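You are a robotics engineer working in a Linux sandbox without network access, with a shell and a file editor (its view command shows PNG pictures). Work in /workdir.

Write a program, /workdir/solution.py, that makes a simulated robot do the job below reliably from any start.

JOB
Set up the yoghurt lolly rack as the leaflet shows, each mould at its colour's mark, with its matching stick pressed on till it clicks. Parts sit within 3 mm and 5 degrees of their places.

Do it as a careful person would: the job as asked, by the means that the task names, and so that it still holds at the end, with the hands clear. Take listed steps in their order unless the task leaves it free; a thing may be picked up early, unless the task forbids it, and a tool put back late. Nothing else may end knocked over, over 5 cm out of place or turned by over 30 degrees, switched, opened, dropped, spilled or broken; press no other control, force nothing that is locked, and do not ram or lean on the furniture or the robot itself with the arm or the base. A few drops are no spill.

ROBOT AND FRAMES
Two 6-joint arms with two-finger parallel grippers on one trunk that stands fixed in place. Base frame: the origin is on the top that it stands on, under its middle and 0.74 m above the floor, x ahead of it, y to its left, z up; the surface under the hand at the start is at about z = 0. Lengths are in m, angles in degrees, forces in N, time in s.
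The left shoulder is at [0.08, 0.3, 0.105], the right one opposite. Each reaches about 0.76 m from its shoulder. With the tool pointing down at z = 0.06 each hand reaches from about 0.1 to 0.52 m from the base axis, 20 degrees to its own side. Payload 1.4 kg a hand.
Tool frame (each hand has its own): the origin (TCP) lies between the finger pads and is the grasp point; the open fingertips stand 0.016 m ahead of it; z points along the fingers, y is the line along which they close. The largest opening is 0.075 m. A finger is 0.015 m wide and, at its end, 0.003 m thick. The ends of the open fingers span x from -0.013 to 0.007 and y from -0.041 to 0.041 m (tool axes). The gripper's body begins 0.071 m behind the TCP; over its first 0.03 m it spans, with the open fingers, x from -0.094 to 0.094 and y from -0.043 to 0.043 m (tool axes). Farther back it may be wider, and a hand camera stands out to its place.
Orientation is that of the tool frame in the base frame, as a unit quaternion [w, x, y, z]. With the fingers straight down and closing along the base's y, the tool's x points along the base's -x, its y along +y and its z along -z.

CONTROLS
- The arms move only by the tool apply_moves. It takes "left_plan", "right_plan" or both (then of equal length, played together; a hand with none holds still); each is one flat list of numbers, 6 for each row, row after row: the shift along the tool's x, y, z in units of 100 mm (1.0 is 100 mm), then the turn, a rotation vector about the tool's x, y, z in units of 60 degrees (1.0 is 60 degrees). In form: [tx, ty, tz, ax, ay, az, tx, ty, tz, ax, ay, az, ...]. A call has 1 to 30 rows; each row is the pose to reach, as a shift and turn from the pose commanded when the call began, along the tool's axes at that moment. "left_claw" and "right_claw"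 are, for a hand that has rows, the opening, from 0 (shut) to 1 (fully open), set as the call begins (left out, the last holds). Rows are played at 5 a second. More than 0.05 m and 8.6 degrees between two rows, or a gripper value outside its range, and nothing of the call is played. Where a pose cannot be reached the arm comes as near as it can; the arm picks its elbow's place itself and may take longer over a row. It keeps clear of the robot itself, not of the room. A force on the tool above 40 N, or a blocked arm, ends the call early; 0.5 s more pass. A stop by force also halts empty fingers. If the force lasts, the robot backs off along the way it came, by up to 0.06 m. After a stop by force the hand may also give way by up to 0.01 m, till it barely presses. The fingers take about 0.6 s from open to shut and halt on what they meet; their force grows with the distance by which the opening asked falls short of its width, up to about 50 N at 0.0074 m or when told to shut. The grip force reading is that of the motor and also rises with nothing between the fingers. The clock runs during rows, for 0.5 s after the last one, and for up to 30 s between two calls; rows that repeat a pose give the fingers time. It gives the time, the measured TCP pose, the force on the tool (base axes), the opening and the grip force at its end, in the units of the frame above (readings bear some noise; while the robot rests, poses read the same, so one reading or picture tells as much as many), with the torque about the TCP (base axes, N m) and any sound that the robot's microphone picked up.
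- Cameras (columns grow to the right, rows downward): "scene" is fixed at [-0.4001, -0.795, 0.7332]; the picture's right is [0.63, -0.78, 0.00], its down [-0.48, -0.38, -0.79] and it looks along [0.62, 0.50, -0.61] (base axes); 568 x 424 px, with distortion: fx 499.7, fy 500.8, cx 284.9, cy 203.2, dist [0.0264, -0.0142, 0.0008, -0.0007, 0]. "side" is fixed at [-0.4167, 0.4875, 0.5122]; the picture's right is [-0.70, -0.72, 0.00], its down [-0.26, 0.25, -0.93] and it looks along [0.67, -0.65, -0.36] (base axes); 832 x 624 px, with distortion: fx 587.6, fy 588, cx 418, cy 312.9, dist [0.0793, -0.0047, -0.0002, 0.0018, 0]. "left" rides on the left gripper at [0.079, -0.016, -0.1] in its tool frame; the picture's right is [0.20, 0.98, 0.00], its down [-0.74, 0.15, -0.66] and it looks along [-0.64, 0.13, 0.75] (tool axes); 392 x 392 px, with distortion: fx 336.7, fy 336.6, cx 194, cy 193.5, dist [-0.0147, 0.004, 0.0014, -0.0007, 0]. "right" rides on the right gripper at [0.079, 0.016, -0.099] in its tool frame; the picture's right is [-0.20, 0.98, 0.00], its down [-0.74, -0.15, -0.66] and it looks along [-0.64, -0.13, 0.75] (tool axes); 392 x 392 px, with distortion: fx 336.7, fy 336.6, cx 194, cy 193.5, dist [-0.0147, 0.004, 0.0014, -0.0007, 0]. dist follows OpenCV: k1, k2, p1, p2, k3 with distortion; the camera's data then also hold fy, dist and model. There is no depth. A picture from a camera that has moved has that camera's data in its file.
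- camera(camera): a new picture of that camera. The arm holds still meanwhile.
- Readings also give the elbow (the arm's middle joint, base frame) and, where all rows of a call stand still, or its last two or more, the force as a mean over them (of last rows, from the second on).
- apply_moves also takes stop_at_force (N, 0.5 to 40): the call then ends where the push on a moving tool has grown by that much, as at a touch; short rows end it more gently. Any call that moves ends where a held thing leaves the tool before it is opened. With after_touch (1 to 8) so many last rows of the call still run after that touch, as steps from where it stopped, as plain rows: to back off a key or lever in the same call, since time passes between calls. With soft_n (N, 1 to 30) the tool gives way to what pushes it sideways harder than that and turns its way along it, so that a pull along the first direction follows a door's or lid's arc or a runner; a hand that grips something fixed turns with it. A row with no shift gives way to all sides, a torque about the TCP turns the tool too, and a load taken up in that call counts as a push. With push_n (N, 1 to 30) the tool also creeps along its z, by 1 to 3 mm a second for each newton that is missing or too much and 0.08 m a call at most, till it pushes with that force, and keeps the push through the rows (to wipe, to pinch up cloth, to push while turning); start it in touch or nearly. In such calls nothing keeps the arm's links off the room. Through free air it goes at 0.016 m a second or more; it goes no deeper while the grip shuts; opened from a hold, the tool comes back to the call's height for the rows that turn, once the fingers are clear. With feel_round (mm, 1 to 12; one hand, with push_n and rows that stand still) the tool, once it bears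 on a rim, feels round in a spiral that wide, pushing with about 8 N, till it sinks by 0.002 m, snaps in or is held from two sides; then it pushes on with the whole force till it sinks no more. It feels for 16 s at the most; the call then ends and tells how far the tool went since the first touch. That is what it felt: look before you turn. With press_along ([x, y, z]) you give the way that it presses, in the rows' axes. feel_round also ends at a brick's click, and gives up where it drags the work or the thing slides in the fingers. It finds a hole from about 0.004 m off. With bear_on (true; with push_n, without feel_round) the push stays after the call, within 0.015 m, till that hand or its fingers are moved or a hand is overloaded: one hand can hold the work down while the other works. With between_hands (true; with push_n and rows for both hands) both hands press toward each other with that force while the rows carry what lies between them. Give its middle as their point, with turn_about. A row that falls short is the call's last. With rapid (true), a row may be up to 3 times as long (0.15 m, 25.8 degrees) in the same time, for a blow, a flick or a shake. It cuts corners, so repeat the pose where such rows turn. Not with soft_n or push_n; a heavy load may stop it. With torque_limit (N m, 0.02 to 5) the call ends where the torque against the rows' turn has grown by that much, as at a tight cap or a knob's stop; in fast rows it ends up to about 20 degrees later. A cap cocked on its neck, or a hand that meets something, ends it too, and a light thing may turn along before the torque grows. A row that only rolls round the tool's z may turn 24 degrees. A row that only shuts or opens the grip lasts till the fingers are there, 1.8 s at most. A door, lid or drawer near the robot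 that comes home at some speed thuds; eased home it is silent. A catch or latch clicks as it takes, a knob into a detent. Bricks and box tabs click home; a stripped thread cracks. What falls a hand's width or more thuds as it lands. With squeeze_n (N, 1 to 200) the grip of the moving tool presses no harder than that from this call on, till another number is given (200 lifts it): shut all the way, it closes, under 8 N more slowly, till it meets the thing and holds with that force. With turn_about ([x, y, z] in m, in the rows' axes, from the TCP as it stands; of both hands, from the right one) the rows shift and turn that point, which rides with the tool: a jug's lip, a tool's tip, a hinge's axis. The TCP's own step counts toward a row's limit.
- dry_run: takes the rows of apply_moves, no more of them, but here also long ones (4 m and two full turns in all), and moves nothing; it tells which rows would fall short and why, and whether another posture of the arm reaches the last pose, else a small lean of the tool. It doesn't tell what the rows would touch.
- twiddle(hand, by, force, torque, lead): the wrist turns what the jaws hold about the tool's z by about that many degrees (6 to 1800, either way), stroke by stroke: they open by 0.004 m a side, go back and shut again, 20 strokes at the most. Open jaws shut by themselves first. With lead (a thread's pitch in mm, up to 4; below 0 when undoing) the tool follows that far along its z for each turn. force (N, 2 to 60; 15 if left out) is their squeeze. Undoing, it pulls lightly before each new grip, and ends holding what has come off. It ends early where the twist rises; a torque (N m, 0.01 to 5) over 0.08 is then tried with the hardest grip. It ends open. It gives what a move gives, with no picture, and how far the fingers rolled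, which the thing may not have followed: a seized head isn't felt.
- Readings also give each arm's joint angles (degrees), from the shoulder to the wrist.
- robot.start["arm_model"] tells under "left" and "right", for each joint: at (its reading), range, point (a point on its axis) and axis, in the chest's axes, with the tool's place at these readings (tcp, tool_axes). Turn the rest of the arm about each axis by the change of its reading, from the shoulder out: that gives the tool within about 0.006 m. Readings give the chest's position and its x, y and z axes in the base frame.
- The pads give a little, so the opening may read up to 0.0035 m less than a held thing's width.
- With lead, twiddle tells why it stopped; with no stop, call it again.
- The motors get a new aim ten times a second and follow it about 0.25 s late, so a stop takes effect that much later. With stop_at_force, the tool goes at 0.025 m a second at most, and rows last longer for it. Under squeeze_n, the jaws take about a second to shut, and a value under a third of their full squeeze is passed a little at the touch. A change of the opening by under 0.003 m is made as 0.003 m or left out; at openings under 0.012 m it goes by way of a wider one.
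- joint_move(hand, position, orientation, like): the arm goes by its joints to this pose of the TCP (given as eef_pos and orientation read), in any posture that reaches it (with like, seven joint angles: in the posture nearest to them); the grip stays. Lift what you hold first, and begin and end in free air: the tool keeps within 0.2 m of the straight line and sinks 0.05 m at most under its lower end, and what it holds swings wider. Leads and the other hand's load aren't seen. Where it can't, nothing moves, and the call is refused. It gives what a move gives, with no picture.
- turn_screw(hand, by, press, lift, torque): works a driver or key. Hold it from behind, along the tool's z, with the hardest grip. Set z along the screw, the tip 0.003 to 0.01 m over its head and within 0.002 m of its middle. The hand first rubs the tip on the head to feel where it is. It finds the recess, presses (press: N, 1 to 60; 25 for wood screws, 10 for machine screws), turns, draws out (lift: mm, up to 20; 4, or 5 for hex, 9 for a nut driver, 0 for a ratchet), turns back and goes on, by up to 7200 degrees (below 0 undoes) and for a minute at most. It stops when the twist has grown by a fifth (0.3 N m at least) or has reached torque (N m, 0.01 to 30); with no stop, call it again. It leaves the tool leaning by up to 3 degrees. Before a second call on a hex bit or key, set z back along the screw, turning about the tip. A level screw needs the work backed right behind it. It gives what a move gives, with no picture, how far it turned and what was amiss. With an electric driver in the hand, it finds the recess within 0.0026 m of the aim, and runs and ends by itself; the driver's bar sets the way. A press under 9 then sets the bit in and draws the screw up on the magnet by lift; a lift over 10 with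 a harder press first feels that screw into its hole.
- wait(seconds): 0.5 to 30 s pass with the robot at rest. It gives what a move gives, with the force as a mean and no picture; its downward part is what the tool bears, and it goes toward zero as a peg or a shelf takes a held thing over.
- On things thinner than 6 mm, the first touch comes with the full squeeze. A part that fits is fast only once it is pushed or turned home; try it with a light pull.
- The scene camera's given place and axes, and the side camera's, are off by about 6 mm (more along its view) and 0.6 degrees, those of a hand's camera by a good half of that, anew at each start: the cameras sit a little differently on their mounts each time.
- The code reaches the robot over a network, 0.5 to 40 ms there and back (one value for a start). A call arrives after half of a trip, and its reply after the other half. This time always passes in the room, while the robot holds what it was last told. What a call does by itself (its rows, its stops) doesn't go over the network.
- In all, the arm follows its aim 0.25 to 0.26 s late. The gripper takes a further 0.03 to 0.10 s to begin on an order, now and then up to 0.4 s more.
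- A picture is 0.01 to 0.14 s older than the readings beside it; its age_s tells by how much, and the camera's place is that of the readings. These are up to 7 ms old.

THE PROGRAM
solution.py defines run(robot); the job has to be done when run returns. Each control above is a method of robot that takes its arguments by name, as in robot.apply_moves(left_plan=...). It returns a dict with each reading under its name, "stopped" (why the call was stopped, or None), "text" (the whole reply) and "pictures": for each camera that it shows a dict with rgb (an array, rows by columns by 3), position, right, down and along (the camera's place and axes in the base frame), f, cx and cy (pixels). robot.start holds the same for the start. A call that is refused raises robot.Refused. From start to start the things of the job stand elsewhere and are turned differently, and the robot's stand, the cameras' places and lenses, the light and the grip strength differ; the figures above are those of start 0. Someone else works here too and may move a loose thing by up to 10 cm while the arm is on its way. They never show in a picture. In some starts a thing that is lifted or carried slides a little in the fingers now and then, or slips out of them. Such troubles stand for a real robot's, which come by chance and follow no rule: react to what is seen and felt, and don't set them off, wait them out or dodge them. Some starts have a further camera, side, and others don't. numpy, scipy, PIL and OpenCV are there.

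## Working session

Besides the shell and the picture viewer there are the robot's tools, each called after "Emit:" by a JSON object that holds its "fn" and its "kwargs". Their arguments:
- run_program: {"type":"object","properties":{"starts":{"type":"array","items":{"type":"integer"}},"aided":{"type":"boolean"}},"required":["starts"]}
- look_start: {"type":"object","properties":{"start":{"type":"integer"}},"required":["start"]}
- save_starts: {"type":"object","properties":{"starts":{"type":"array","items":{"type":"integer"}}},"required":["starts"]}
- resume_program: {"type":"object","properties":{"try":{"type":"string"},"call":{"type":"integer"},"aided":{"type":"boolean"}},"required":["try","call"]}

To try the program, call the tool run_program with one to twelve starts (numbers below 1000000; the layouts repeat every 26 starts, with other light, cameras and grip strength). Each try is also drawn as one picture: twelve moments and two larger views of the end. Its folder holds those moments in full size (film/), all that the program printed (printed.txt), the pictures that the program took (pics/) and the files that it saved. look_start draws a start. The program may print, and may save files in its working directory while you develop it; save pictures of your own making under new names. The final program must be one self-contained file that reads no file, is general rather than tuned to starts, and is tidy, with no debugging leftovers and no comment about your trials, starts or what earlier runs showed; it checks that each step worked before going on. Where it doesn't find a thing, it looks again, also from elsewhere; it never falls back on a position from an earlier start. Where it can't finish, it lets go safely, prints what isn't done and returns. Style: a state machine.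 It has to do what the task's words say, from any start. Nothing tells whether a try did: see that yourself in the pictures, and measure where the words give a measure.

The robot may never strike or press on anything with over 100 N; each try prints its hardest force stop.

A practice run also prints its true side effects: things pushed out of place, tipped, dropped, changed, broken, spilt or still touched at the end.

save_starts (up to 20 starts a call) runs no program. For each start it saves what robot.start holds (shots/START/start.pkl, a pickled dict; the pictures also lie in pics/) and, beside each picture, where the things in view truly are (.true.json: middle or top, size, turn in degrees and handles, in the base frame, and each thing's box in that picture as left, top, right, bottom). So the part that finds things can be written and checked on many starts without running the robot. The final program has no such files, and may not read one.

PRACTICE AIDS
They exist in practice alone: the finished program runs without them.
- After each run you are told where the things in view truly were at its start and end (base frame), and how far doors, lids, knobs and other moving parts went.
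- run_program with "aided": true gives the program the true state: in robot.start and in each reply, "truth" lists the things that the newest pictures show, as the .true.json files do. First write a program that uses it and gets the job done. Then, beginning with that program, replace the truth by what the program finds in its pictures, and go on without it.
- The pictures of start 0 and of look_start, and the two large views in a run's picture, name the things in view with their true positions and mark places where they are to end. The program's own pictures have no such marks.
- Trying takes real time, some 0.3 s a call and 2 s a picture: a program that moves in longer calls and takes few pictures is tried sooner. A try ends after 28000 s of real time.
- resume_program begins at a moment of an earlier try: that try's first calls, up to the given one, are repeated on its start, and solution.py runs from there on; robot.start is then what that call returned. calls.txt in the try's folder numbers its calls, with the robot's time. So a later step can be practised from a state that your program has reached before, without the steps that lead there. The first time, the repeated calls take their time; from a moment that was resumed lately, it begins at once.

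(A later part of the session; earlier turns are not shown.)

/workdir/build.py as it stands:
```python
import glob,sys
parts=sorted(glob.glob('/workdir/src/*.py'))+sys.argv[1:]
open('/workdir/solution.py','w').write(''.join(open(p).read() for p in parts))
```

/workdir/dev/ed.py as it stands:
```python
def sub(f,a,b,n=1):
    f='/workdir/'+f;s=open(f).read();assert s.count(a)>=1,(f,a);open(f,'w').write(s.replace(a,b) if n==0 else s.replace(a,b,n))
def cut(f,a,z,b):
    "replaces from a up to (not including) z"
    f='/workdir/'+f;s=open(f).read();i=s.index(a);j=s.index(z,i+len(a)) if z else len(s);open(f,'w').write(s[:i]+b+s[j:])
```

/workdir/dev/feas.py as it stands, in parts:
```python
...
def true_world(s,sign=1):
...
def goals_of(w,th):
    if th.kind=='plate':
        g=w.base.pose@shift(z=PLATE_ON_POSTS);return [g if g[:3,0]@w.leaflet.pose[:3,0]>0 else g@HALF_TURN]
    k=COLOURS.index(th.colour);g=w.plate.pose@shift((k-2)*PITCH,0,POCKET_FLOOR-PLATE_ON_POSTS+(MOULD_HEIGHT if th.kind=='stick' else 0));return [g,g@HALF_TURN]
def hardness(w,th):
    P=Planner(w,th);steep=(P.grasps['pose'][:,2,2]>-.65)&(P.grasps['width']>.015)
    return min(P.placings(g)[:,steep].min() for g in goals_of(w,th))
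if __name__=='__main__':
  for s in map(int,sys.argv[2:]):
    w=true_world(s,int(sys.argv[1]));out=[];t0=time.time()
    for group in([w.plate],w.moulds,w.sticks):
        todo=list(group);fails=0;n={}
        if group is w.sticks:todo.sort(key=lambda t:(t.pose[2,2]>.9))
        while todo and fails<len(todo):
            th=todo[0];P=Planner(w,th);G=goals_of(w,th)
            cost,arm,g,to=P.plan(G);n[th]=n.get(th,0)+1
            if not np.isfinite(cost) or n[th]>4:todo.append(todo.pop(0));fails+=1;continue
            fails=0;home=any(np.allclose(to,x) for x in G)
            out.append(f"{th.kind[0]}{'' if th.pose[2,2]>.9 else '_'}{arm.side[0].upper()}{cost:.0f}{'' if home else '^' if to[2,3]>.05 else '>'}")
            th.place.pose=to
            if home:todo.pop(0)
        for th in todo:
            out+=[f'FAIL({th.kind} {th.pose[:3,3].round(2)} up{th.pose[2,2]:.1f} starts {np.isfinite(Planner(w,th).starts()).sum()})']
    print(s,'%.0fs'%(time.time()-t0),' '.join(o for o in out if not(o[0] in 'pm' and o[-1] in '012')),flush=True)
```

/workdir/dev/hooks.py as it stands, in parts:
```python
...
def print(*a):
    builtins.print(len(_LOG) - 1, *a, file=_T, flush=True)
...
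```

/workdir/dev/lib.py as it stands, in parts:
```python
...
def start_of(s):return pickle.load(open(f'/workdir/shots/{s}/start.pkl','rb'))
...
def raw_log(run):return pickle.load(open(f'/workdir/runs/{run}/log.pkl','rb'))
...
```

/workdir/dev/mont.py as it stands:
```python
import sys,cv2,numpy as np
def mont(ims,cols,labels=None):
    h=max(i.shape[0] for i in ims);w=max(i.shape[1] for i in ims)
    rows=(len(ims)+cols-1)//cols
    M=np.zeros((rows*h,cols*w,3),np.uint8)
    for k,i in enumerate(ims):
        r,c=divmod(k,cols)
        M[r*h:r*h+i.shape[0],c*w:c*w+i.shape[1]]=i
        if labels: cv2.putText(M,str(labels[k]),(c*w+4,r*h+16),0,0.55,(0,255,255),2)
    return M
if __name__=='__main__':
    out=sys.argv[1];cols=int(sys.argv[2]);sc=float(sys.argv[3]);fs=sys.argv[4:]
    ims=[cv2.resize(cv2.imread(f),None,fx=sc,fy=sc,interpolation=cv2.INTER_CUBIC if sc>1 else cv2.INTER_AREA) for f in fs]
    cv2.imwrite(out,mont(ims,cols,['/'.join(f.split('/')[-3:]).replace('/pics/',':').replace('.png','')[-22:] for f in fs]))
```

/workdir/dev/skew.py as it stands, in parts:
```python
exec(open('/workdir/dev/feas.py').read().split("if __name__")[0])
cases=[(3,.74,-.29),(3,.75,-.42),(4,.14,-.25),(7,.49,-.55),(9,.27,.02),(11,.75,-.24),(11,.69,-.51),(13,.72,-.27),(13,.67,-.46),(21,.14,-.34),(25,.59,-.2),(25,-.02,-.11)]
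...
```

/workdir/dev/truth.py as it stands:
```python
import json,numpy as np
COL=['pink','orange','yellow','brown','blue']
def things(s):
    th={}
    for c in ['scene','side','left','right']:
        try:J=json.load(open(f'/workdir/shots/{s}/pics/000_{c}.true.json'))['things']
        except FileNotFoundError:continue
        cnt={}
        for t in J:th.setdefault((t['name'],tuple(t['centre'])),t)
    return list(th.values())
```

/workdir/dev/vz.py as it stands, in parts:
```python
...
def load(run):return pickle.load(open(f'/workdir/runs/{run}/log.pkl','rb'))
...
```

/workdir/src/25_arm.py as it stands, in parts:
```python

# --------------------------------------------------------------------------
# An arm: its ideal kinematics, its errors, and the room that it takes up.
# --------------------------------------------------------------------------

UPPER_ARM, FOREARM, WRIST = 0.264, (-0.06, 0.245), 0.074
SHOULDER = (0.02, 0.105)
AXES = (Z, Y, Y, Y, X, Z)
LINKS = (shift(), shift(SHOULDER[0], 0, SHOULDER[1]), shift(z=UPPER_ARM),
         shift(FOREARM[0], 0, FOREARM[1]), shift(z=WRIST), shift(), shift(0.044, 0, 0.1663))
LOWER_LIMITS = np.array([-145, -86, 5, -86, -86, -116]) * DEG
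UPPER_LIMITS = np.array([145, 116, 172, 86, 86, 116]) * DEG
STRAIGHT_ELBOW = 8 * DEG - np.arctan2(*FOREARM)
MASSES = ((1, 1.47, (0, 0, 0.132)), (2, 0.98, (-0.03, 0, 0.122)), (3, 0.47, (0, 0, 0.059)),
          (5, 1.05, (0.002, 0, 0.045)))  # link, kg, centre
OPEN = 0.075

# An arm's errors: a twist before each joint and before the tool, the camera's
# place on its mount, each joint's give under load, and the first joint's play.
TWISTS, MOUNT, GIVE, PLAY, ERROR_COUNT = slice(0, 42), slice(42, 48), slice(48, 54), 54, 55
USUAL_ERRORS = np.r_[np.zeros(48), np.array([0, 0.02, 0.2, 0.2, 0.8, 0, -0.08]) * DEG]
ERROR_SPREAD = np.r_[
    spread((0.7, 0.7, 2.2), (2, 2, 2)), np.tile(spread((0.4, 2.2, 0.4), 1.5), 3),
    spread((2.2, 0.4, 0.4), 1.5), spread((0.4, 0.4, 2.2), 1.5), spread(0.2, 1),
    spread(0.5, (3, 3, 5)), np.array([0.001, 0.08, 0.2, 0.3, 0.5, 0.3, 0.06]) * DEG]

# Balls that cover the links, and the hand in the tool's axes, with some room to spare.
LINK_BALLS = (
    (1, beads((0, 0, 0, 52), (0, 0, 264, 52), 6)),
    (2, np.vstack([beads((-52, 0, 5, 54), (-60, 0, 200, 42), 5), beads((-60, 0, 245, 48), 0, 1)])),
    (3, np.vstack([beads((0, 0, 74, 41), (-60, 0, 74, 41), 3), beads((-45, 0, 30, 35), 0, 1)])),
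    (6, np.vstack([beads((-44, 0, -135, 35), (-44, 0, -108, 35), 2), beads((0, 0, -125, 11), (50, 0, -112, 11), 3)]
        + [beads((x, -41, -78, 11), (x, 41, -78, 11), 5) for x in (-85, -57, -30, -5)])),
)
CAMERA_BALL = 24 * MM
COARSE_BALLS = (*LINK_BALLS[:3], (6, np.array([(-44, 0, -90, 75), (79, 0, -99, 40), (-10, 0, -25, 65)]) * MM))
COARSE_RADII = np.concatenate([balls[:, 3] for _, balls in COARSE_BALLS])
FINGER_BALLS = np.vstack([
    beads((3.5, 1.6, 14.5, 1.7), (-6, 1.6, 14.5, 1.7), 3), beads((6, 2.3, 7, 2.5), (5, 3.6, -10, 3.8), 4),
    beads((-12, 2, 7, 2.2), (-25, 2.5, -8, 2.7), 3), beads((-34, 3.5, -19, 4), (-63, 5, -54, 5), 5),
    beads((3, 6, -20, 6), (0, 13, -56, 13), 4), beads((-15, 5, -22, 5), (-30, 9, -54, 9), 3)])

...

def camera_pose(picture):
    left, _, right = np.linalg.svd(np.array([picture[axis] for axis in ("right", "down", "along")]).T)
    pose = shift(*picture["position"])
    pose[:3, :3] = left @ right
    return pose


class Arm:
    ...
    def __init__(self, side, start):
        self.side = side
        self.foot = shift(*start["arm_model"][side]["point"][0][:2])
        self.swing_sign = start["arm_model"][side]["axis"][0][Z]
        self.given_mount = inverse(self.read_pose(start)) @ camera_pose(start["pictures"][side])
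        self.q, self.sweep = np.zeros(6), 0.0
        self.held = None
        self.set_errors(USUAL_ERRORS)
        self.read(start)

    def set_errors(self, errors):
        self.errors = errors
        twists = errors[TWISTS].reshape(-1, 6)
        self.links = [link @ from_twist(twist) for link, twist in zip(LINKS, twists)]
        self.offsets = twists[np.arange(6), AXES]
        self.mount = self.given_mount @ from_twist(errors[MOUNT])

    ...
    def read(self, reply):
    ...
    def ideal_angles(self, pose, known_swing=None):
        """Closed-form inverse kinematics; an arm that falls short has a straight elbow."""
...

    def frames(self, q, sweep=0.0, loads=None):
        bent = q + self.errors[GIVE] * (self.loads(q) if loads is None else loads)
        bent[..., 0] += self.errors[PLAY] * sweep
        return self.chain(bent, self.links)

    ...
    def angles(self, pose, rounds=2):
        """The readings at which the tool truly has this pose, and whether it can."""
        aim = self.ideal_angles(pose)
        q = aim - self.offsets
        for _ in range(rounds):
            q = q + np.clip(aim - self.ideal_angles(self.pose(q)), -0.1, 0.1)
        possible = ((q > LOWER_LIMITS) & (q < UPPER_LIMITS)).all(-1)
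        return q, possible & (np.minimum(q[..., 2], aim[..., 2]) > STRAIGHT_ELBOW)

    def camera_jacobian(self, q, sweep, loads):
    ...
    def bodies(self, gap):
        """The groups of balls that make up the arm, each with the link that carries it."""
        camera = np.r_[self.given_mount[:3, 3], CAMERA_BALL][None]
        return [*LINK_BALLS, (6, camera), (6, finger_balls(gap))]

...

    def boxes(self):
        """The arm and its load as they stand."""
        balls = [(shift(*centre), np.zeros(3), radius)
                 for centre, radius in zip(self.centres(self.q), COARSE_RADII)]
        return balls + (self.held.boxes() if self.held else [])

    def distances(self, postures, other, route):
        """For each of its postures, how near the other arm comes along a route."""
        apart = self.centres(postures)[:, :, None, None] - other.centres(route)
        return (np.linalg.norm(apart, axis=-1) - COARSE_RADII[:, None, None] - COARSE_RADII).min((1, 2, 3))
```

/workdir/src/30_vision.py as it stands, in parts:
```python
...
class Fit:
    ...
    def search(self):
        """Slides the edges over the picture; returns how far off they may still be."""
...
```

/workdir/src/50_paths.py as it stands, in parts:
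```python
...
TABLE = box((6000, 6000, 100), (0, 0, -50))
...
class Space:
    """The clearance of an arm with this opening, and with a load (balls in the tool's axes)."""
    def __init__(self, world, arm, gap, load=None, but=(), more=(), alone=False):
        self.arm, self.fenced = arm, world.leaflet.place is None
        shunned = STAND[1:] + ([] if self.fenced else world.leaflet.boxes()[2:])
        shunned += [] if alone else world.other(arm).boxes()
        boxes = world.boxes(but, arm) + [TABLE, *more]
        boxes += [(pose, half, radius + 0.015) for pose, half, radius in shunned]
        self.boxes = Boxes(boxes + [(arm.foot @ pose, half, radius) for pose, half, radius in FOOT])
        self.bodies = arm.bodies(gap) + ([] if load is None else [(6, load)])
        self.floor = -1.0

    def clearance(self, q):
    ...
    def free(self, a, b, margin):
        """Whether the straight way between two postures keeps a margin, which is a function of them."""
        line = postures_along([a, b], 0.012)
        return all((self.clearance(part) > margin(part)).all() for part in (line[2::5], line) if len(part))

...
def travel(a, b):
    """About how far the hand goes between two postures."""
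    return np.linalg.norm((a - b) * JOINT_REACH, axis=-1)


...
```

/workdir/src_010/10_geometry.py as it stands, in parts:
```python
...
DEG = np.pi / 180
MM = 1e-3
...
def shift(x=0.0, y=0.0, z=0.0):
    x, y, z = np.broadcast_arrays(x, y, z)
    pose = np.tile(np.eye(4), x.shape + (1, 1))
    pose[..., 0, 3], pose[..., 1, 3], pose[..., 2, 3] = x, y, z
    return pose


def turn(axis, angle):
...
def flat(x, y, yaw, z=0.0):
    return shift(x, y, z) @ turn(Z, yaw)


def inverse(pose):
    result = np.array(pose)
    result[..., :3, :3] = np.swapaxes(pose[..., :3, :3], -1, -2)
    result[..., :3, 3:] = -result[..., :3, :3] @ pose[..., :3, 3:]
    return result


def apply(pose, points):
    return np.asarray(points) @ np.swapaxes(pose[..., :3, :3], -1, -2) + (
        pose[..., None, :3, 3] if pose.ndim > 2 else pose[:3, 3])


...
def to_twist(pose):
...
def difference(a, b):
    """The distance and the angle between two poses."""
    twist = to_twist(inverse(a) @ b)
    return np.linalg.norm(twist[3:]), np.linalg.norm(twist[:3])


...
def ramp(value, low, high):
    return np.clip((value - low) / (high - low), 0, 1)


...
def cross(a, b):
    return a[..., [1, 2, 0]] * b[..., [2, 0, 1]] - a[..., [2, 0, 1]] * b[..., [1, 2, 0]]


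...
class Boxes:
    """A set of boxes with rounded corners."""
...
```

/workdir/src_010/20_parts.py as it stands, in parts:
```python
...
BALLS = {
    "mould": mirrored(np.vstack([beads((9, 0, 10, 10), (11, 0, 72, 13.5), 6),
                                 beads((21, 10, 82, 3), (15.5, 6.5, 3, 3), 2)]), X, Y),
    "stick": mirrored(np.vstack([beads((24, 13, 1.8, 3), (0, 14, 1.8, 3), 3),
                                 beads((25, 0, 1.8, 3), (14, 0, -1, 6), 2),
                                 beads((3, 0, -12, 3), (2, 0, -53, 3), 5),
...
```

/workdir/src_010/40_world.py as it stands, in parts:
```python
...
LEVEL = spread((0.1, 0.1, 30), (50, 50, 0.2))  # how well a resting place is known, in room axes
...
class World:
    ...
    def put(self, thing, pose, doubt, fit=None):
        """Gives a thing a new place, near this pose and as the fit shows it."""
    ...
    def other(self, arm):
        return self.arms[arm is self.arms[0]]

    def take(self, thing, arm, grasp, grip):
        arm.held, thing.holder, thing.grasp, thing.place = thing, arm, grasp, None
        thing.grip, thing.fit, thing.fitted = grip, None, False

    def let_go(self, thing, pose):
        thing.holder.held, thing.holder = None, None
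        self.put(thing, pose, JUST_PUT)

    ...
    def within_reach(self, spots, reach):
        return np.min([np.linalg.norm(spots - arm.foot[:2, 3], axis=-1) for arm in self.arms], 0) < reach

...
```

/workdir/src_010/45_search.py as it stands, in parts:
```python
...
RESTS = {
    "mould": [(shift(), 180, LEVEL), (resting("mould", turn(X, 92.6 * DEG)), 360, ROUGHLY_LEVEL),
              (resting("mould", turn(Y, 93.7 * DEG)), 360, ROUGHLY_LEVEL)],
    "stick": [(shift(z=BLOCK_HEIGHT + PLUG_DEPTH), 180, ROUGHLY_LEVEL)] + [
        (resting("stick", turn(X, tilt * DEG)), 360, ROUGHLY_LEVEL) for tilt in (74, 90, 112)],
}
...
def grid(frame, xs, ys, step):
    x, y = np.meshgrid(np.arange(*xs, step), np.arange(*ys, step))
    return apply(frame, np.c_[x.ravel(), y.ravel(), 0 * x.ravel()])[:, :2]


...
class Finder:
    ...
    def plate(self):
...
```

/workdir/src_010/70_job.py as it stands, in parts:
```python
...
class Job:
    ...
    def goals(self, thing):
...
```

```bash
cd /workdir && python - <<'E'
exec(open('/workdir/dev/ed.py').read())
f='src/25_arm.py'
sub(f,'''OPEN = 0.075
''','''STIFFNESS = np.array([350, 350, 300, 20, 20, 10])  # of the joints' drives, in N m per radian
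OPEN = 0.075
''')
sub(f,'''        self.held = None
''','''        self.held = None
        self.offering = False  # it holds a part still for the other hand
        self.strain = np.zeros(6)  # by how much its joints have been told to press on
''')
sub(f,'''    def frames(self, q, sweep''','''    def yielding(self, push):
        """By how much the joints give way to a downward push of the tool."""
        frames = self.frames(self.q)
        levers = [cross(frame[:3, axis], (frames[-1] - frame)[:3, 3])[Z] for frame, axis in zip(frames, AXES)]
        return -push * np.array(levers) / STIFFNESS

    def frames(self, q, sweep''')
cut(f,'    def boxes(self):','    def distances','''    def boxes(self, q=None):
        """The arm as it stands, or in this posture."""
        frames = self.frames(self.q if q is None else q)
        return [(shift(*centre), np.zeros(3), radius) for link, balls in self.bodies(self.gap)
                for centre, radius in zip(apply(frames[link], balls[:, :3]), balls[:, 3])]

''')
sub(f,'''def camera_pose(picture):''','''def slack(q):
    """How far postures are from the ends of the joints' ranges."""
    nearest = np.minimum(q - LOWER_LIMITS, UPPER_LIMITS - q).min(-1)
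    return np.minimum(nearest, q[..., 2] - STRAIGHT_ELBOW)


def camera_pose(picture):''')
sub(f,'''        possible = ((q > LOWER_LIMITS) & (q < UPPER_LIMITS)).all(-1)
        return q, possible & (np.minimum(q[..., 2], aim[..., 2]) > STRAIGHT_ELBOW)
''','''        return q, (slack(q) > 0) & (aim[..., 2] > STRAIGHT_ELBOW)
''')
f='src/50_paths.py'
sub(f,'''        self.arm, self.fenced = arm, world.leaflet.place is None
''','''        self.arm, self.fenced, other = arm, world.leaflet.place is None, world.other(arm)
''')
sub(f,'''        shunned += [] if alone else world.other(arm).boxes()
        boxes = world.boxes(but, arm) + [TABLE, *more]
''','''        boxes = world.boxes(but, arm) + [TABLE, *more]
        if other.offering:
            boxes += other.boxes()
        elif not alone:
            shunned += other.boxes() + (other.held.boxes() if other.held else [])
''')
open('src/55_grasps.py','w').write('''

# --------------------------------------------------------------------------
# Grasps, and plans that bring a part to its goal: straight there, or with a
# new grasp after a stopover on the table or in the other hand.
# --------------------------------------------------------------------------

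APPROACH = 30 * MM  # the straight way in to a grasp, and out of it
OPEN_BY, RELEASE_BY = 14 * MM, 7 * MM
STOPOVER_COST, HANDOVER_COST = 3.0, 3.0
SKEWS = [0] + [6] * 3 + [12] * 8 + [18] * 24  # degrees, for the rounds of a search for a pick
INSERTION = {"plate": 24 * MM, "mould": 59 * MM, "stick": 61 * MM}
WAIST = {"mould": 45 * MM, "stick": 0.0}  # two hands can hold a part above and below this
HAND_EXTREMES = np.array([(0, 0, 15, 1), (79, 0, -99, 24), (-85, 0, -78, 11)]) * MM
ACROSS, ALONG, UPRIGHT = shift(), turn(Z, np.pi / 2), turn(X, np.pi / 2)  # how the jaws close

# The tool's pose in a part's axes, the width between the pads, a cost, whether the grasp
# is fit to put the part into the rack, and how askew the jaws come at it for want of room.
GRASP = np.dtype([("pose", float, (4, 4)), ("width", float), ("cost", float), ("exact", bool),
                  ("skew", float, (4, 4))])


def grasps(point, jaws, width, depths, cost, exact=False, leans=None):
    """Grasps at a point, which lies so deep behind the fingertips, at many leans."""
    leans = leans or (range(-120, 121, 6) if exact else range(-180, 180, 8))
    return np.array([
        (shift(*np.multiply(point, MM)) @ jaws @ turn(Z, flip) @ turn(Y, np.pi + lean * DEG)
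         @ shift(z=(depth - 16) * MM), width * MM, cost + (depths[0] - depth) / 20, exact, shift())
        for depth in depths for flip in (0, np.pi) for lean in leans], GRASP)


GRASPS = {
    "plate": np.concatenate([grasps((x, 0, 4), ACROSS, 58, [11], abs(x) / 25, True, range(-40, 41, 8))
                             for x in (0, -20, 20, -40, 40)]),
    "mould": np.concatenate([
        grasps((0, 0, 70), ACROSS, 26, [13], 0, True), grasps((0, 0, 76), ACROSS, 27, [9], 0.3, True),
        grasps((0, 0, 70), ALONG, 47, [13], 0, True), grasps((0, 0, 76), ALONG, 48, [9], 0.3, True),
        grasps((0, 0, 45), ALONG, 43, [9], 0.7), grasps((0, 0, 45), ACROSS, 24, [13], 0.7),
        grasps((0, 0, 18), ALONG, 40, [7], 0.7), grasps((0, 0, 18), ACROSS, 21, [13], 0.7)]),
    "stick": np.concatenate([
        grasps((0, 0, 24), ACROSS, 8, [13], 0, True), grasps((0, 0, 29), ACROSS, 8, [7], 0.4, True),
        grasps((0, 0, 24), ALONG, 21, [13], 0, True), grasps((0, 0, 28), ALONG, 21, [10, 6], 0.3, True),
        grasps((0, 0, 34), ACROSS, 8, [6], 1.2, True), grasps((0, 0, 34), ALONG, 21, [6], 1.2, True),
        grasps((0, 0, 1.8), ALONG, 55.6, [10, 5], 1), grasps((0, 0, -32), ACROSS, 3.4, [13], 0.2),
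        grasps((0, 0, -24), ALONG, 12, [9, 5], 0.8), grasps((0, 0, -42), ALONG, 12, [8], 1.2),
        *[grasps((x, 0, -1.4), UPRIGHT, 10, [3], 2) for x in (-18, 18)]]),
}


def meeting_poses(count=2500):
    """Poses in the air between the arms, turned every way."""
    random = np.random.default_rng(0)
    spots = random.uniform((0.22, -0.12, 0.19), (0.38, 0.12, 0.3), (count, 3))
    yaw, roll = random.uniform(-np.pi, np.pi, (2, count))
    return shift(*spots.T) @ turn(Z, yaw) @ turn(X, np.arccos(random.uniform(-1, 1, count))) @ turn(Z, roll)


MEETINGS = meeting_poses()


def load_of(thing, grip):
    balls = BALLS[thing.kind]
    return np.c_[apply(grip, balls[:, :3]), balls[:, 3]]


def lift_of(thing, pose):
    """How far a part has to rise straight up before it is free."""
    return INSERTION[thing.kind] if pose[Z, Z] > 0.7 else 12 * MM


def cheapest(options):
    return min(options, key=lambda option: option[0].min())


class Planner:
    """Plans for one part. Costs are arrays with a row for each arm and a column for each grasp."""

    def __init__(self, world, thing, tries=1):
        self.world, self.thing, self.grasps = world, thing, GRASPS[thing.kind].copy()
        if thing.holder:
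            self.grasps = np.append(self.grasps, thing.grasp)
            self.grasps["pose"][-1] = inverse(thing.grip)
        self.none = np.full((len(world.arms), len(self.grasps)), np.inf)
        self.random = np.random.default_rng(tries)
        # After failures, other grasps get their chance.
        self.fees = self.grasps["cost"] + self.random.random(self.none.shape) * max(tries - 2, 0)

    def costs(self, pose, rise, opening, before, skews=shift(), more=()):
        """Adds what each grasp costs for the part at this pose; infinite where it cannot be done."""
        costs, poses = self.none.copy(), pose @ self.grasps["pose"] @ skews
        for arm, row, earlier in zip(self.world.arms, costs, before):
            chosen = np.flatnonzero(np.isfinite(earlier) & arm.angles(poses, 0)[1])
            tools = poses[chosen]
            tools = np.stack([tools, tools @ shift(z=-APPROACH / 2), tools @ shift(z=-APPROACH),
                              shift(z=rise / 2) @ tools, shift(z=rise) @ tools], 1)
            q, possible = arm.angles(tools, 1)
            possible = possible.all(1) & (np.abs(q - q[:, :1]).max((1, 2)) < 1)
            widths = self.grasps["width"][chosen]
            for width in np.unique(widths[possible]):
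                these = possible & (widths == width)
                entering = Space(self.world, arm, min(width + opening, OPEN), but=[self.thing],
                                 more=[*self.thing.boxes(pose), *more], alone=True)
                rising = Space(self.world, arm, width, but=[self.thing], alone=True)
                room = np.minimum(entering.clearance(q[these, :3].reshape(-1, 6)).reshape(-1, 3).min(1),
                                  rising.clearance(q[these, 3:].reshape(-1, 6)).reshape(-1, 2).min(1))
                row[chosen[these]] = np.where(room > 1 * MM, 2 * ramp(room, 3.5 * MM, 1 * MM)
                                              + 1.5 * ramp(slack(q[these]).min(1), 8 * DEG, 0), np.inf)
        return costs + before

    def picks(self, pose, before, skews=shift()):
        return self.costs(pose, lift_of(self.thing, pose), OPEN_BY, before, skews)

    def placings(self, goal):
        leans = np.arccos(np.clip(-self.grasps["pose"][:, Z, Z], -1, 1))
        before = np.where(self.grasps["exact"], (leans / (50 * DEG)) ** 2, self.none)
        return self.costs(goal, INSERTION[self.thing.kind], RELEASE_BY, before)

    def passes(self, finals):
        """What it should cost to reach the goal from each grasp by one hand-over, or by two."""
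        if self.thing.kind not in WAIST:
            return self.none
        height, upward = self.grasps["pose"][:, Z, 3] - WAIST[self.thing.kind], self.grasps["pose"][:, Z, Z]
        best = (finals + self.fees).min(1, keepdims=True)
        return np.minimum(np.where((height < 5 * MM) & (upward > -0.4), best[::-1] + HANDOVER_COST, np.inf),
                          np.where((height > -5 * MM) & (upward < 0.4), best + 2 * HANDOVER_COST, np.inf))

    def starts(self):
        """The grasps in which the part can leave where it is."""
        best = self.none.copy()
        if self.thing.holder:
            best[self.world.arms.index(self.thing.holder), -1] = 0
        for degrees in SKEWS:
            if best.min() < 1 + degrees / 4:
                break
            angles = self.random.normal(size=(2, len(self.grasps))) * degrees * DEG
            skews = turn(X, angles[0]) @ turn(Z, angles[1])
            costs = self.picks(self.thing.pose, self.fees + np.hypot(*angles) / (6 * DEG), skews)
            better = costs.min(0) < best.min(0)
            best[:, better], self.grasps["skew"][better] = costs[:, better], skews[better]
        return best

    def bounds(self, poses, costs):
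        """A quick lower bound on the cost of using any of the grasps at each of the poses."""
        best = np.full(len(poses), np.inf)
        heights = apply(poses[0] @ self.grasps["pose"], HAND_EXTREMES[:, :3])[..., 2] - HAND_EXTREMES[:, 3]
        for arm, row in zip(self.world.arms, np.where(heights.min(1) > 2 * MM, costs, np.inf)):
            chosen = np.argsort(row)[:min(np.isfinite(row).sum(), 40)]
            _, possible = arm.angles(shift(z=0.02) @ poses[:, None] @ self.grasps["pose"][chosen], 0)
            best = np.minimum(best, np.where(possible, row[chosen], np.inf).min(1, initial=np.inf))
        return best

    def free_spots(self):
        """Poses in which the part could rest on the table, and how cramped it is there."""
        world, (rest, span, _) = self.world, RESTS[self.thing.kind][self.thing.kind == "stick"]
        spots = grid(world.leaflet.pose, (-0.6, 0.6), (-0.5, 0.1), 0.035)
        spots = spots[(spots[:, 0] > 0.08) & world.within_reach(spots, 0.52)]
        room = Boxes(world.boxes([self.thing])).distances(np.c_[spots, np.full(len(spots), 0.01)]).min(0)
        least = 0.055 if self.thing.kind == "mould" else 0.07
        spots, room = spots[room > least], room[room > least]
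        angles = np.arange(0, span, 20) * DEG
        poses = flat(spots[:, :1], spots[:, 1:], angles) @ rest
        return poses.reshape(-1, 4, 4), np.repeat(ramp(room, least + 0.05, least), len(angles))

    def stopovers(self, starts, onward, goal):
        """Options to set the part down on the table, and to take it anew."""
        poses, crowding = self.free_spots()
        onward = onward + self.fees
        detours = crowding + np.linalg.norm(poses[:, :3, 3] - goal[:3, 3], axis=1) + STOPOVER_COST
        limit = onward.min() + 4 * STOPOVER_COST
        bounds = self.bounds(poses, starts) + detours + np.minimum(self.bounds(poses, onward), limit)
        for index in np.argsort(bounds + 2 * self.random.random(len(poses)))[:30]:
            rest = min(self.picks(poses[index], onward).min(), limit)
            yield self.picks(poses[index], starts) + detours[index] + rest, poses[index]

    def handovers(self, onward):
        """Options for the other hand to take the held part."""
        thing, giver = self.thing, self.thing.holder
        q, _ = giver.angles(MEETINGS @ inverse(thing.grip))
        chosen = np.flatnonzero(slack(q) > 10 * DEG)
        space = Space(self.world, giver, giver.gap, load_of(thing, thing.grip), alone=True)
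        chosen = chosen[space.clearance(q[chosen]) > 25 * MM]
        # The hands are to keep well apart.
        hand = Boxes([(inverse(thing.pose) @ pose, half, radius) for pose, half, radius in giver.boxes()])
        before, index = onward + self.fees + HANDOVER_COST, self.world.arms.index(giver)
        before[index], before[:, -1] = np.inf, np.inf
        for column in np.flatnonzero(before[1 - index] < before.min() + 2.5):
            grasp = self.grasps[column]
            balls = np.vstack([balls for link, balls in giver.bodies(grasp["width"] + OPEN_BY) if link == 6])
            room = (hand.distances(apply(grasp["pose"], balls[:, :3])) - balls[:, 3]).min()
            before[:, column] += 3 * ramp(room, 20 * MM, 5 * MM) if room > 5 * MM else np.inf
        before[before > (onward + self.fees + HANDOVER_COST)[1 - index].min() + 2.5] = np.inf
        efforts = travel(q[chosen], giver.q) + self.random.random(len(chosen))
        for best in np.argsort(self.bounds(MEETINGS[chosen], before) + efforts)[:12] if len(chosen) else ():
            pose = MEETINGS[chosen[best]]
            yield self.costs(pose, 0, OPEN_BY, before, more=giver.boxes(q[chosen[best]])), pose

    def plan(self, goals):
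        """The next move of the cheapest plan: its cost, the arm, the grasp and where the part goes."""
        starts, placings = self.starts(), [self.placings(goal) for goal in goals]
        options = [(starts + costs, goal) for costs, goal in zip(placings, goals)]
        finals = np.min(placings, 0)
        passes = self.passes(finals)
        if not self.thing.holder:
            options.append((starts + passes, None))
        elif (starts + passes).min() < (starts + finals).min():
            options += self.handovers(np.minimum(finals, passes))
        if self.thing.kind in WAIST and cheapest(options)[0].min() > starts.min() + STOPOVER_COST + 1.5:
            options += self.stopovers(starts, np.minimum(finals, passes), goals[0])
        costs, pose = cheapest(options)
        arm, grasp = np.unravel_index(costs.argmin(), costs.shape)
        return costs.min(), self.world.arms[arm], self.grasps[grasp], pose
''')
s=open('dev/feas.py').read()
s=s[:s.index("def hardness")]+'''if __name__=='__main__':
  for s in map(int,sys.argv[1:]):
    w=true_world(s);out=[];t0=time.time()
    for group in([w.plate],w.moulds,w.sticks):
        todo=list(group);fails=0;n={}
        if group is w.sticks:todo.sort(key=lambda t:(t.pose[2,2]>.9))
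        while todo and fails<len(todo):
            th=todo[0];G=goals_of(w,th);origin=th.pose
            cost,arm,g,to=Planner(w,th).plan(G);n[th]=n.get(th,0)+1
            if not np.isfinite(cost) or n[th]>4:todo.append(todo.pop(0));fails+=1;continue
            sk=difference(shift(),g['skew'])[1]/DEG
            o=f"{th.kind[0]}{'' if th.pose[2,2]>.9 else '_'}{cost:.0f}"+(f'[{sk:.0f}]' if sk>0 else '');fails=0;pose=th.pose@g['pose']
            for k in range(5):
                o+=arm.side[0].upper();w.take(th,arm,g,inverse(g['pose']));arm.q=arm.angles(pose)[0];arm.gap=g['width']
                cost,taker,g,to=Planner(w,th).plan(G)
                if not np.isfinite(cost):o+='!';to=origin
                w.let_go(th,to)
                if taker is arm or not np.isfinite(cost):break
                arm=taker;pose=to@g['pose']
            home=any(np.allclose(to,x) for x in G);lean=np.arccos(np.clip(-g['pose'][2,2],-1,1))/DEG
            out.append(o+(('/%d'%lean if lean>25 else '') if home else '>'))
            if home:todo.pop(0)
        for th in todo:
            out+=[f'FAIL({th.kind} {th.pose[:3,3].round(2)} up{th.pose[2,2]:.1f})']
    print(s,'%.0fs'%(time.time()-t0),' '.join(o for o in out if not(len(o)==3 and o[1] in '012')),flush=True)
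'''
open('dev/feas.py','w').write(s)
E
cat > feas.sh <<'E'
cd /workdir; (python dev/feas.py $(seq 0 2 25) > tmp/f0.txt 2>&1 &  python dev/feas.py $(seq 1 2 25) > tmp/f1.txt 2>&1; wait); cat tmp/f0.txt tmp/f1.txt | sort -n
E
sh feas.sh
```

```text
0 8s m1R/29 s_4RL/42 s_2R/48 s_4R> s_1R/29
1 25s m4L> s_4R> s_1L/29 s_4R> s_1R/29 s_5R> s_2R
2 7s s_1R/48 s_4R> s_1R/29 s_3R/48
3 17s s_4R> s_1R/29 s_4R> s_1R/29 s6[18]R/59 s1R/54 FAIL(stick [ 0.75 -0.42  0.06] up1.0)
4 6s s_1R/48 s_7[9]RL/48 s_1R/48 s4R/42 s0R/29
5 7s s_1R/48 s_4R> s_1R/29
6 3s m1L/36 s_4RL s_4RL/29 s1R/29
7 11s m4R> s_5[7]RL s_4RL/36 s_3R/72 s_4R> s_1R
8 43s s_1R/48 s_5RL/36 s_8RL!> s_8RL!> s_8RL!> s_8RL!> s6RLR FAIL(stick [ 0.13 -0.67  0.02] up0.0)
9 12s s_8[9]L> s_1L/29 s_4RL/48 s_2L/59 s6LRL
10 4s m_4RL/29 s_4RL/36 s_4RL s_4RL/29 FAIL(stick [ 0.34 -0.65  0.02] up-0.4)
11 39s m1L/36 s_2R/53 s6R!> s6R!> s6R!> s6R!> FAIL(stick [ 0.75 -0.24  0.02] up0.0) FAIL(stick [ 0.69 -0.51  0.02] up0.0) FAIL(stick [ 0.58 -0.38  0.06] up1.0)
12 24s m1L/36 m5L> s_4R> s_1R/29 s_4R> s_1R/29 s_4R> s_1R
13 25s s_7[15]R> s_1R/29 s_4R> s_1R/29 s_4R> s_1R/29 s1R/42 s7RLR
14 16s s_4RL s_4R> s_1R/29 s_7RL/54
15 3s m3L s_4RL s_4RL/29 s3R s1R/29
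16 12s m3L s_4RL s_5RL s_4L> s_1L/29
17 13s m5R> s_4RL s_4R> s_1R/29 FAIL(stick [ 0.14 -0.49  0.06] up1.0)
18 17s s_5LR/42 s_4R> s_4RL/29 s_4RL s6LRL
19 18s m1L/36 m4R> s_4R/78 s_1R/48 s_4R> s_1R/29 s_5R> s_2R
20 15s s_2R/59 s_7RL/54 s_7RLR
21 17s m1R/36 m4R> s_3R/54 s_4RL s_4R!> s_4R!> s_4R!> s_4R!> FAIL(stick [ 0.14 -0.34  0.06] up1.0) FAIL(stick [ 0.11 -0.52  0.02] up0.0)
22 12s m1L/29 m5L> s_4RL s_6R> s_1R/29 s1R/29
23 8s m2R/54 s_4RL/42 s_4R> s_1R/29
24 8s m1R/29 s_4RL/29 s_4RL/48 s_4R> s_1R/29
25 15s m_4L!> m_4L!> m_4L!> m_4L!> m1R/36 FAIL(mould [-0.02 -0.11  0.02] up-0.0) s_2R/59 s_6[10]R> s_1R/29 s_4R/66 s1R/42
```

```bash
cd /workdir && cat > dev/slots.py <<'E'
exec(open('/workdir/dev/feas.py').read().split("if __name__")[0])
for s in map(int,sys.argv[1:]):
    w=true_world(s);w.plate.place.pose=goals_of(w,w.plate)[0];out=[]
    for g in(w.moulds,w.sticks):
        for m in g:m.place.pose=goals_of(w,m)[0]
        for m in g:
            P=Planner(w,m);f=np.min([P.placings(x) for x in goals_of(w,m)],0)+P.fees;a,i=np.unravel_index(f.argmin(),f.shape)
            if f.min()>.9:out.append(f"{m.name} {m.pose[:2,3].round(2)} {'LR'[a]}{f.min():.1f} lean{np.arccos(-P.grasps['pose'][i,2,2])/DEG:.0f} w{P.grasps['width'][i]*1000:.0f} n{np.isfinite(f).sum()};")
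    if out:print(s,*out)
E
python dev/slots.py $(seq 0 25)
```

```text
8 blue mould [ 0.22 -0.32] R1.5 lean6 w26 n32; blue stick [ 0.22 -0.32] R1.5 lean6 w21 n8;
10 blue mould [ 0.2  -0.31] R2.0 lean0 w26 n8; blue stick [ 0.2  -0.31] Linf lean120 w8 n0;
12 brown mould [ 0.23 -0.28] R1.1 lean0 w47 n36;
14 blue mould [ 0.22 -0.31] R1.7 lean0 w26 n20; blue stick [ 0.22 -0.31] R1.6 lean6 w21 n8;
16 yellow mould [0.22 0.3 ] L1.6 lean0 w48 n22; yellow stick [0.22 0.3 ] L1.5 lean12 w21 n12;
17 brown mould [ 0.21 -0.26] R1.3 lean0 w47 n32; blue mould [ 0.21 -0.33] R1.6 lean6 w26 n22; brown stick [ 0.21 -0.26] R1.1 lean18 w21 n18; blue stick [ 0.21 -0.33] Linf lean120 w8 n0;
20 blue mould [ 0.22 -0.35] R1.3 lean6 w26 n46;
```

```bash
cd /workdir && cat > tmp/q.py <<'E'
exec(open('/workdir/dev/feas.py').read().split("if __name__")[0])
print(start_of(0)['arm_model']['right']['range'])
s=10;w=true_world(s);w.plate.place.pose=goals_of(w,w.plate)[0]
for m in w.moulds+w.sticks:m.place.pose=goals_of(w,m)[0]
m=w.sticks[4];arm=w.arms[1]
G=grasps((0,0,24),ALONG,21,[13],0,True,range(-24,25,8))
for g in G:
    t=m.pose@g['pose'];T=np.array([t,t@shift(z=-.03),shift(z=.03)@t,shift(z=.061)@t]);q,ok=arm.angles(T)
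    print('tooldir',t[:3,2].round(2),'x',t[0,0].round(1),(q[0]/DEG).round(0),'pitch',(q[:,3]/DEG).round(0),'room',(Space(w,arm,.028,but=[m],alone=True).clearance(q)/MM).round(0))
mx=0
for run in('010_start1','010_start2','010_start4','010_start5'):
    J=np.array([r[s+'_joint angles'] for n,k,r in raw_log(run) for s in('left','right') if s+'_joint angles' in r]);print(J.min(0),J.max(0))
E
python tmp/q.py
```

```text
[[-148.0, 173.0], [-88.0, 118.0], [0.0, 0.0], [2.0, 175.0], [-88.0, 88.0], [2.0, 178.0], [-118.0, 118.0]]
tooldir [ 0.41  0.   -0.91] x -0.9 [ -7. -45. 133.  67.  -3.  -7.] pitch [67. 74. 72. 78.] room [-28. -17. -10.   6.]
tooldir [ 0.28  0.   -0.96] x -1.0 [ -6. -36. 129.  70.  -2.  -6.] pitch [70. 77. 76. 82.] room [-19.  -8.  -4.   9.]
tooldir [ 0.14  0.   -0.99] x -1.0 [ -5. -28. 125.  74.  -1.  -5.] pitch [74. 81. 80. 87.] room [-12.  -2.   0.  10.]
tooldir [ 0.  0. -1.] x -1.0 [ -4. -20. 122.  78.   0.  -4.] pitch [78. 84. 84. 91.] room [-6.  3.  3. 10.]
tooldir [-0.14 -0.   -0.99] x -1.0 [ -4. -13. 118.  81.   1.  -4.] pitch [81. 88. 88. 95.] room [-2.  6.  4.  8.]
tooldir [-0.28  0.   -0.96] x -1.0 [ -4.  -5. 115.  85.   1.  -3.] pitch [85. 92. 92. 99.] room [0. 7. 4. 6.]
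tooldir [-0.41  0.   -0.91] x -0.9 [ -3.   2. 112.  89.   1.  -3.] pitch [ 89.  95.  96. 103.] room [1. 7. 3. 3.]
tooldir [-0.41  0.   -0.91] x 0.9 [ -5. -17. 120. 100.   2. 176.] pitch [100. 105. 106. 113.] room [10. 30. 30. 30.]
tooldir [-0.28  0.   -0.96] x 1.0 [ -6. -25. 124.  96.   2. 175.] pitch [ 96. 101. 102. 109.] room [10. 30. 30. 30.]
tooldir [-0.14  0.   -0.99] x 1.0 [ -7. -33. 128.  92.   1. 173.] pitch [ 92.  98.  98. 105.] room [10. 30. 30. 30.]
tooldir [-0.  0. -1.] x 1.0 [ -9. -41. 131.  89.  -0. 171.] pitch [ 89.  94.  94. 100.] room [11. 30. 30. 30.]
tooldir [ 0.14 -0.   -0.99] x 1.0 [-11. -50. 135.  85.  -2. 169.] pitch [85. 91. 91. 96.] room [ 3. 25. 27. 30.]
tooldir [ 0.28 -0.   -0.96] x 1.0 [-17. -58. 139.  83.  -5. 164.] pitch [83. 89. 87. 92.] room [-13.  11.  14.  19.]
tooldir [ 0.41 -0.   -0.91] x 0.9 [-27. -67. 143.  81. -11. 155.] pitch [81. 89. 85. 88.] room [-29. -10.  -2.   0.]
[-117.9  -58.8    0.    17.9  -20.5   19.8 -117.6] [150.8  54.5   0.  151.9  88.8 177.8 116.7]
[-123.1  -87.9    0.    23.9  -11.2   14.8 -114.2] [126.8  40.    0.  163.7  88.2 167.8 117.7]
[ -84.4  -50.2    0.    44.2   43.7   20.3 -116.3] [ 81.4  44.    0.  122.8  85.6 161.6 112.2]
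[-132.3  -87.9    0.    37.2   11.3    5.3 -115.5] [125.5  44.1   0.  158.7  85.8 161.1 114.9]
```

```bash
cd /workdir && cat > dev/x_dry.py <<'E'


def run(robot):
    import pickle
    world = World(robot.start); arm = world.arms[1]; out = []
    def rows(poses):
        return [float(n) for p in poses for r in [to_twist(inverse(arm.reading) @ p)] for n in np.r_[r[3:] * 10, r[:3] / (60 * DEG)]]
    for z in (0.02, 0.08, 0.115):
        for roll in (0, 45, 90):
            for lean in (-24, -12, 0, 12):
                base = lambda r: arm.foot @ shift(r, 0, z) @ turn(Y, np.pi - lean * DEG) @ turn(Z, roll * DEG)
                radii = np.r_[0.3, 0.25, np.arange(0.2, 0.055, -0.01)]
                poses = [base(r) for r in radii]
                try: r = robot.dry_run(right_plan=rows(poses))
                except robot.Refused as e: r = {'text': 'REFUSED ' + str(e)}
                out.append((z, roll, lean, radii, poses, {k: v for k, v in r.items() if k != 'pictures'}))
    pickle.dump(out, open('dry.pkl', 'wb'))
E
python build.py dev/x_dry.py
```

```text
(no output)
```

Emit:
{"fn": "run_program", "kwargs": {"starts": [2]}}

```text
start 2: the program ran to its end; ended at 1 s after 36 calls; force stops 0; side effects: none; picture: runs/013_start2/film.png
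truly, at the start (base frame, m): rack base middle [0.285, -0.243, 0.033], turned -89.0 degrees; slotted plate middle [0.392, -0.219, 0.018], turned -91.0 degrees; lolly mould middle [0.2, 0.099, 0.043], turned -120.0 degrees; lolly mould middle [0.156, 0.17, 0.043], turned -5.0 degrees; lolly mould middle [0.152, -0.023, 0.043], turned 165.0 degrees; lolly mould middle [0.278, 0.006, 0.043], turned -26.0 degrees; lolly mould middle [0.38, 0.034, 0.043], turned 163.0 degrees; lolly stick middle [0.304, -0.487, 0.055], turned -91.0 degrees; lolly stick middle [0.064, -0.469, 0.018], turned -53.0 degrees; lolly stick middle [0.264, -0.732, 0.018], turned 161.0 degrees; lolly stick middle [0.092, -0.59, 0.018], turned -88.0 degrees; lolly stick middle [0.406, -0.492, 0.054], turned 23.0 degrees; plate rest middle [0.392, -0.219, 0.007], turned -91.0 degrees; leaflet middle [0.555, -0.299, 0.133], turned -90.0 degrees; stick block middle [0.304, -0.532, 0.028], turned -91.0 degrees
truly, at the end (base frame, m): rack base middle [0.285, -0.243, 0.033], turned -89.0 degrees; slotted plate middle [0.392, -0.219, 0.018], turned -91.0 degrees; lolly mould middle [0.2, 0.099, 0.043], turned -120.0 degrees; lolly mould middle [0.156, 0.17, 0.043], turned -5.0 degrees; lolly mould middle [0.152, -0.023, 0.043], turned 165.0 degrees; lolly mould middle [0.278, 0.006, 0.043], turned -26.0 degrees; lolly mould middle [0.38, 0.034, 0.043], turned 163.0 degrees; lolly stick middle [0.304, -0.487, 0.055], turned -91.0 degrees; lolly stick middle [0.064, -0.469, 0.018], turned -53.0 degrees; lolly stick middle [0.264, -0.732, 0.018], turned 161.0 degrees; lolly stick middle [0.092, -0.59, 0.018], turned -88.0 degrees; lolly stick middle [0.406, -0.492, 0.054], turned 23.0 degrees;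 plate rest middle [0.392, -0.219, 0.007], turned -91.0 degrees; leaflet middle [0.555, -0.299, 0.133], turned -90.0 degrees; stick block middle [0.304, -0.532, 0.028], turned -91.0 degrees
```

```bash
cd /workdir && cat > tmp/q.py <<'E'
exec(open('/workdir/dev/lib.py').read())
import re
D=pickle.load(open('runs/013_start2/dry.pkl','rb'));print(D[1][5])
E
python tmp/q.py | cut -c1-1500
```

```text
{'stopped': None, 'text': "right hand would fall short: row 10, 11, 12, 13, 14, 15, 16, 17 (row 10: the arm would meet the robot's body; short by 0.01 m and 0.0 degrees; no clear posture reaches the last pose from here)", 'right hand would fall short': "row 10, 11, 12, 13, 14, 15, 16, 17 (row 10: the arm would meet the robot's body; short by 0.01 m and 0.0 degrees; no clear posture reaches the last pose from here)"}
```

```bash
cd /workdir && cat > tmp/q.py <<'E'
exec(open('/workdir/dev/feas.py').read().split("if __name__")[0])
import re
D=pickle.load(open('runs/013_start2/dry.pkl','rb'));w=World(start_of(2));w.put(w.leaflet,flat(3,0,-np.pi/2),LEVEL);arm=w.arms[1];arm.set_errors(0*USUAL_ERRORS)
for z,roll,lean,radii,poses,r in D:
    m=re.search(r'\(row (\d+): ([^;]*);',r['text'])
    q=arm.ideal_angles(np.array(poses));room=Space(w,arm,.075,alone=True).clearance(q)
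    if m:
        k=int(m[1])-1;print(z,roll,lean,'r%.2f'%radii[k],m[2][-12:],(q[k,1:4]/DEG).round(0),'my room',(room[max(k-1,0):k+1]/MM).round(0))
    else:print(z,roll,lean,r['text'][:40])
E
python tmp/q.py | cut -c1-100
```

```text
0.02 0 -24 r0.11 robot's body [  5. 134.  65.] my room [-15. -23.]
0.02 0 -12 r0.13 robot's body [ -4. 137.  59.] my room [-14. -23.]
0.02 0 0 r0.16 robot's body [-10. 138.  52.] my room [ -6. -16.]
0.02 0 12 r0.18 robot's body [-18. 143.  43.] my room [ -7. -17.]
0.02 45 -24 r0.06 robot's body [ -9. 146.  67.] my room [-13. -20.]
0.02 45 -12 r0.08 robot's body [-19. 148.  63.] my room [ -7. -14.]
0.02 45 0 r0.09 robot's body [-31. 151.  60.] my room [ -6. -13.]
0.02 45 12 r0.10 robot's body [-44. 155.  57.] my room [-17. -25.]
0.02 90 -24 r0.09 robot's body [-10. 144.  70.] my room [-11. -18.]
0.02 90 -12 r0.11 robot's body [-19. 146.  65.] my room [ -4. -11.]
0.02 90 0 r0.12 robot's body [-30. 151.  60.] my room [-1. -9.]
0.02 90 12 r0.13 robot's body [-42. 156.  55.] my room [-4. -8.]
0.08 0 -24 r0.30 he shoulder) [39. 71. 94.] my room [30.]
0.08 0 -12 r0.10 robot's body [-16. 132.  76.] my room [-24. -30.]
0.08 0 0 r0.12 robot's body [-24. 134.  70.] my room [-22. -28.]
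0.08 0 12 r0.15 robot's body [-29. 136.  62.] my room [-16. -23.]
0.08 45 -24 r0.30 he shoulder) [36. 74. 93.] my room [30.]
0.08 45 -12 r0.09 robot's body [-21. 135.  78.] my room [ -3. -12.]
0.08 45 0 r0.09 robot's body [-34. 139.  75.] my room [ -9. -18.]
0.08 45 12 r0.10 robot's body [-44. 142.  71.] my room [-10. -18.]
0.08 90 -24 r0.30 he shoulder) [30. 82. 92.] my room [30.]
0.08 90 -12 r0.10 robot's body [-26. 136.  81.] my room [ -8. -17.]
0.08 90 0 r0.11 robot's body [-36. 139.  76.] my room [ -9. -18.]
0.08 90 12 r0.13 robot's body [-43. 143.  69.] my room [ -4. -13.]
0.115 0 -24 r0.30 he shoulder) [ 39.  63. 102.] my room [30.]
0.115 0 -12 r0.07 robot's body [-24. 129.  87.] my room [-28. -32.]
0.115 0 0 r0.08 robot's body [-34. 130.  83.] my room [-28. -32.]
0.115 0 12 r0.10 robot's body [-41. 132.  77.] my room [-27. -31.]
0.115 45 -24 r0.30 he shoulder) [ 36.  67. 101.] my room [30.]
0.115 45 -12 r0.09 robot's body [-22. 127.  87.] my room [ -5. -14.]
0.115 45 0 r0.09 robot's body [-33. 130.  83.] my room [ -6. -15.]
0.115 45 12 r0.09 robot's body [-45. 134.  80.] my room [ -6. -15.]
0.115 90 -24 r0.30 he shoulder) [ 29.  75. 100.] my room [30.]
0.115 90 -12 r0.11 he shoulder) [-24. 127.  89.] my room [ 3. -7.]
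0.115 90 0 r0.10 robot's body [-37. 132.  85.] my room [ -5. -15.]
0.115 90 12 r0.11 robot's body [-46. 136.  80.] my room [ -6. -15.]
```

```bash
cd /workdir && cat > tmp/q.py <<'E'
exec(open('/workdir/dev/feas.py').read().split("if __name__")[0])
import re
from scipy.optimize import differential_evolution
D=pickle.load(open('runs/013_start2/dry.pkl','rb'));w=World(start_of(2));arm=w.arms[1];arm.set_errors(0*USUAL_ERRORS)
Q=[]
for z,roll,lean,radii,poses,r in D:
    m=re.search(r'\(row (\d+): ([^;]*);',r['text'])
    if m and 'body' in m[2]:k=int(m[1])-1;Q.append(arm.ideal_angles(np.array(poses[k-1:k+1])).mean(0))
Q=np.array(Q);F=arm.frames(Q);B=np.vstack([b for l,b in arm.bodies(.075) if l==6]);P=apply(F[6],B[:,:3]);U_=apply(inverse(F[1]),P);Ft=apply(inverse(arm.foot),P)
def room(p):
    ru,rc,rb,zb=np.array(p)*MM
    a=np.sqrt(U_[...,0]**2+U_[...,1]**2+(U_[...,2]-np.clip(U_[...,2],0,UPPER_ARM))**2)-ru
    b=np.sqrt(Ft[...,0]**2+Ft[...,1]**2+(Ft[...,2]-np.clip(Ft[...,2],-.04,.08))**2)-rc
    c=np.linalg.norm(Ft-[0,0,zb],axis=-1)-rb
    return np.array([(x-B[:,3]).min(1) for x in(a,b,c)])/MM
cost=lambda p:(lambda r:np.mean(np.abs(r)+4*np.maximum(r,0)))(room(p).min(0))
r=differential_evolution(cost,[(15,60),(25,60),(30,75),(60,130)],seed=0,maxiter=60);print(r.x,r.fun);print(room(r.x).min(0).round(0),room(r.x).argmin(0))
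for p in((42,42,60,100),(40,42,58,100)):print(p,room(p).min(0).round(0))
E
python tmp/q.py
```

```text
[34.509 46.446 65.695 97.352] 4.706419430553204
[  2.  -2.  -1.  -3. -12.  -6.  -6. -13.  -7.  -1.  -1.   2.  -6.  -4.  -3.  -0.  -4.  -4.  -4.  -4.   0.  -9. -10.  -9.   0.  -0.  -0.  -2.   1.] [0 2 2 2 2 2 2 2 2 2 2 2 0 0 2 2 2 2 2 2 2 0 0 0 2 2 2 2 2]
(42, 42, 60, 100) [ -6.  -5.   2.   1.  -6.   0.   0.  -8.  -1.   6.   5.   9. -14. -12.  -6.   5.  -1.  -1.   0.  -0.   4. -17. -17. -16.   3.   3.   2.   3.   5.]
(40, 42, 58, 100) [ -4.  -3.   4.   3.  -4.   2.   2.  -6.   1.   8.   7.  11. -12. -10.  -4.   7.   1.   1.   2.   2.   6. -15. -15. -14.   5.   5.   4.   5.   7.]
```

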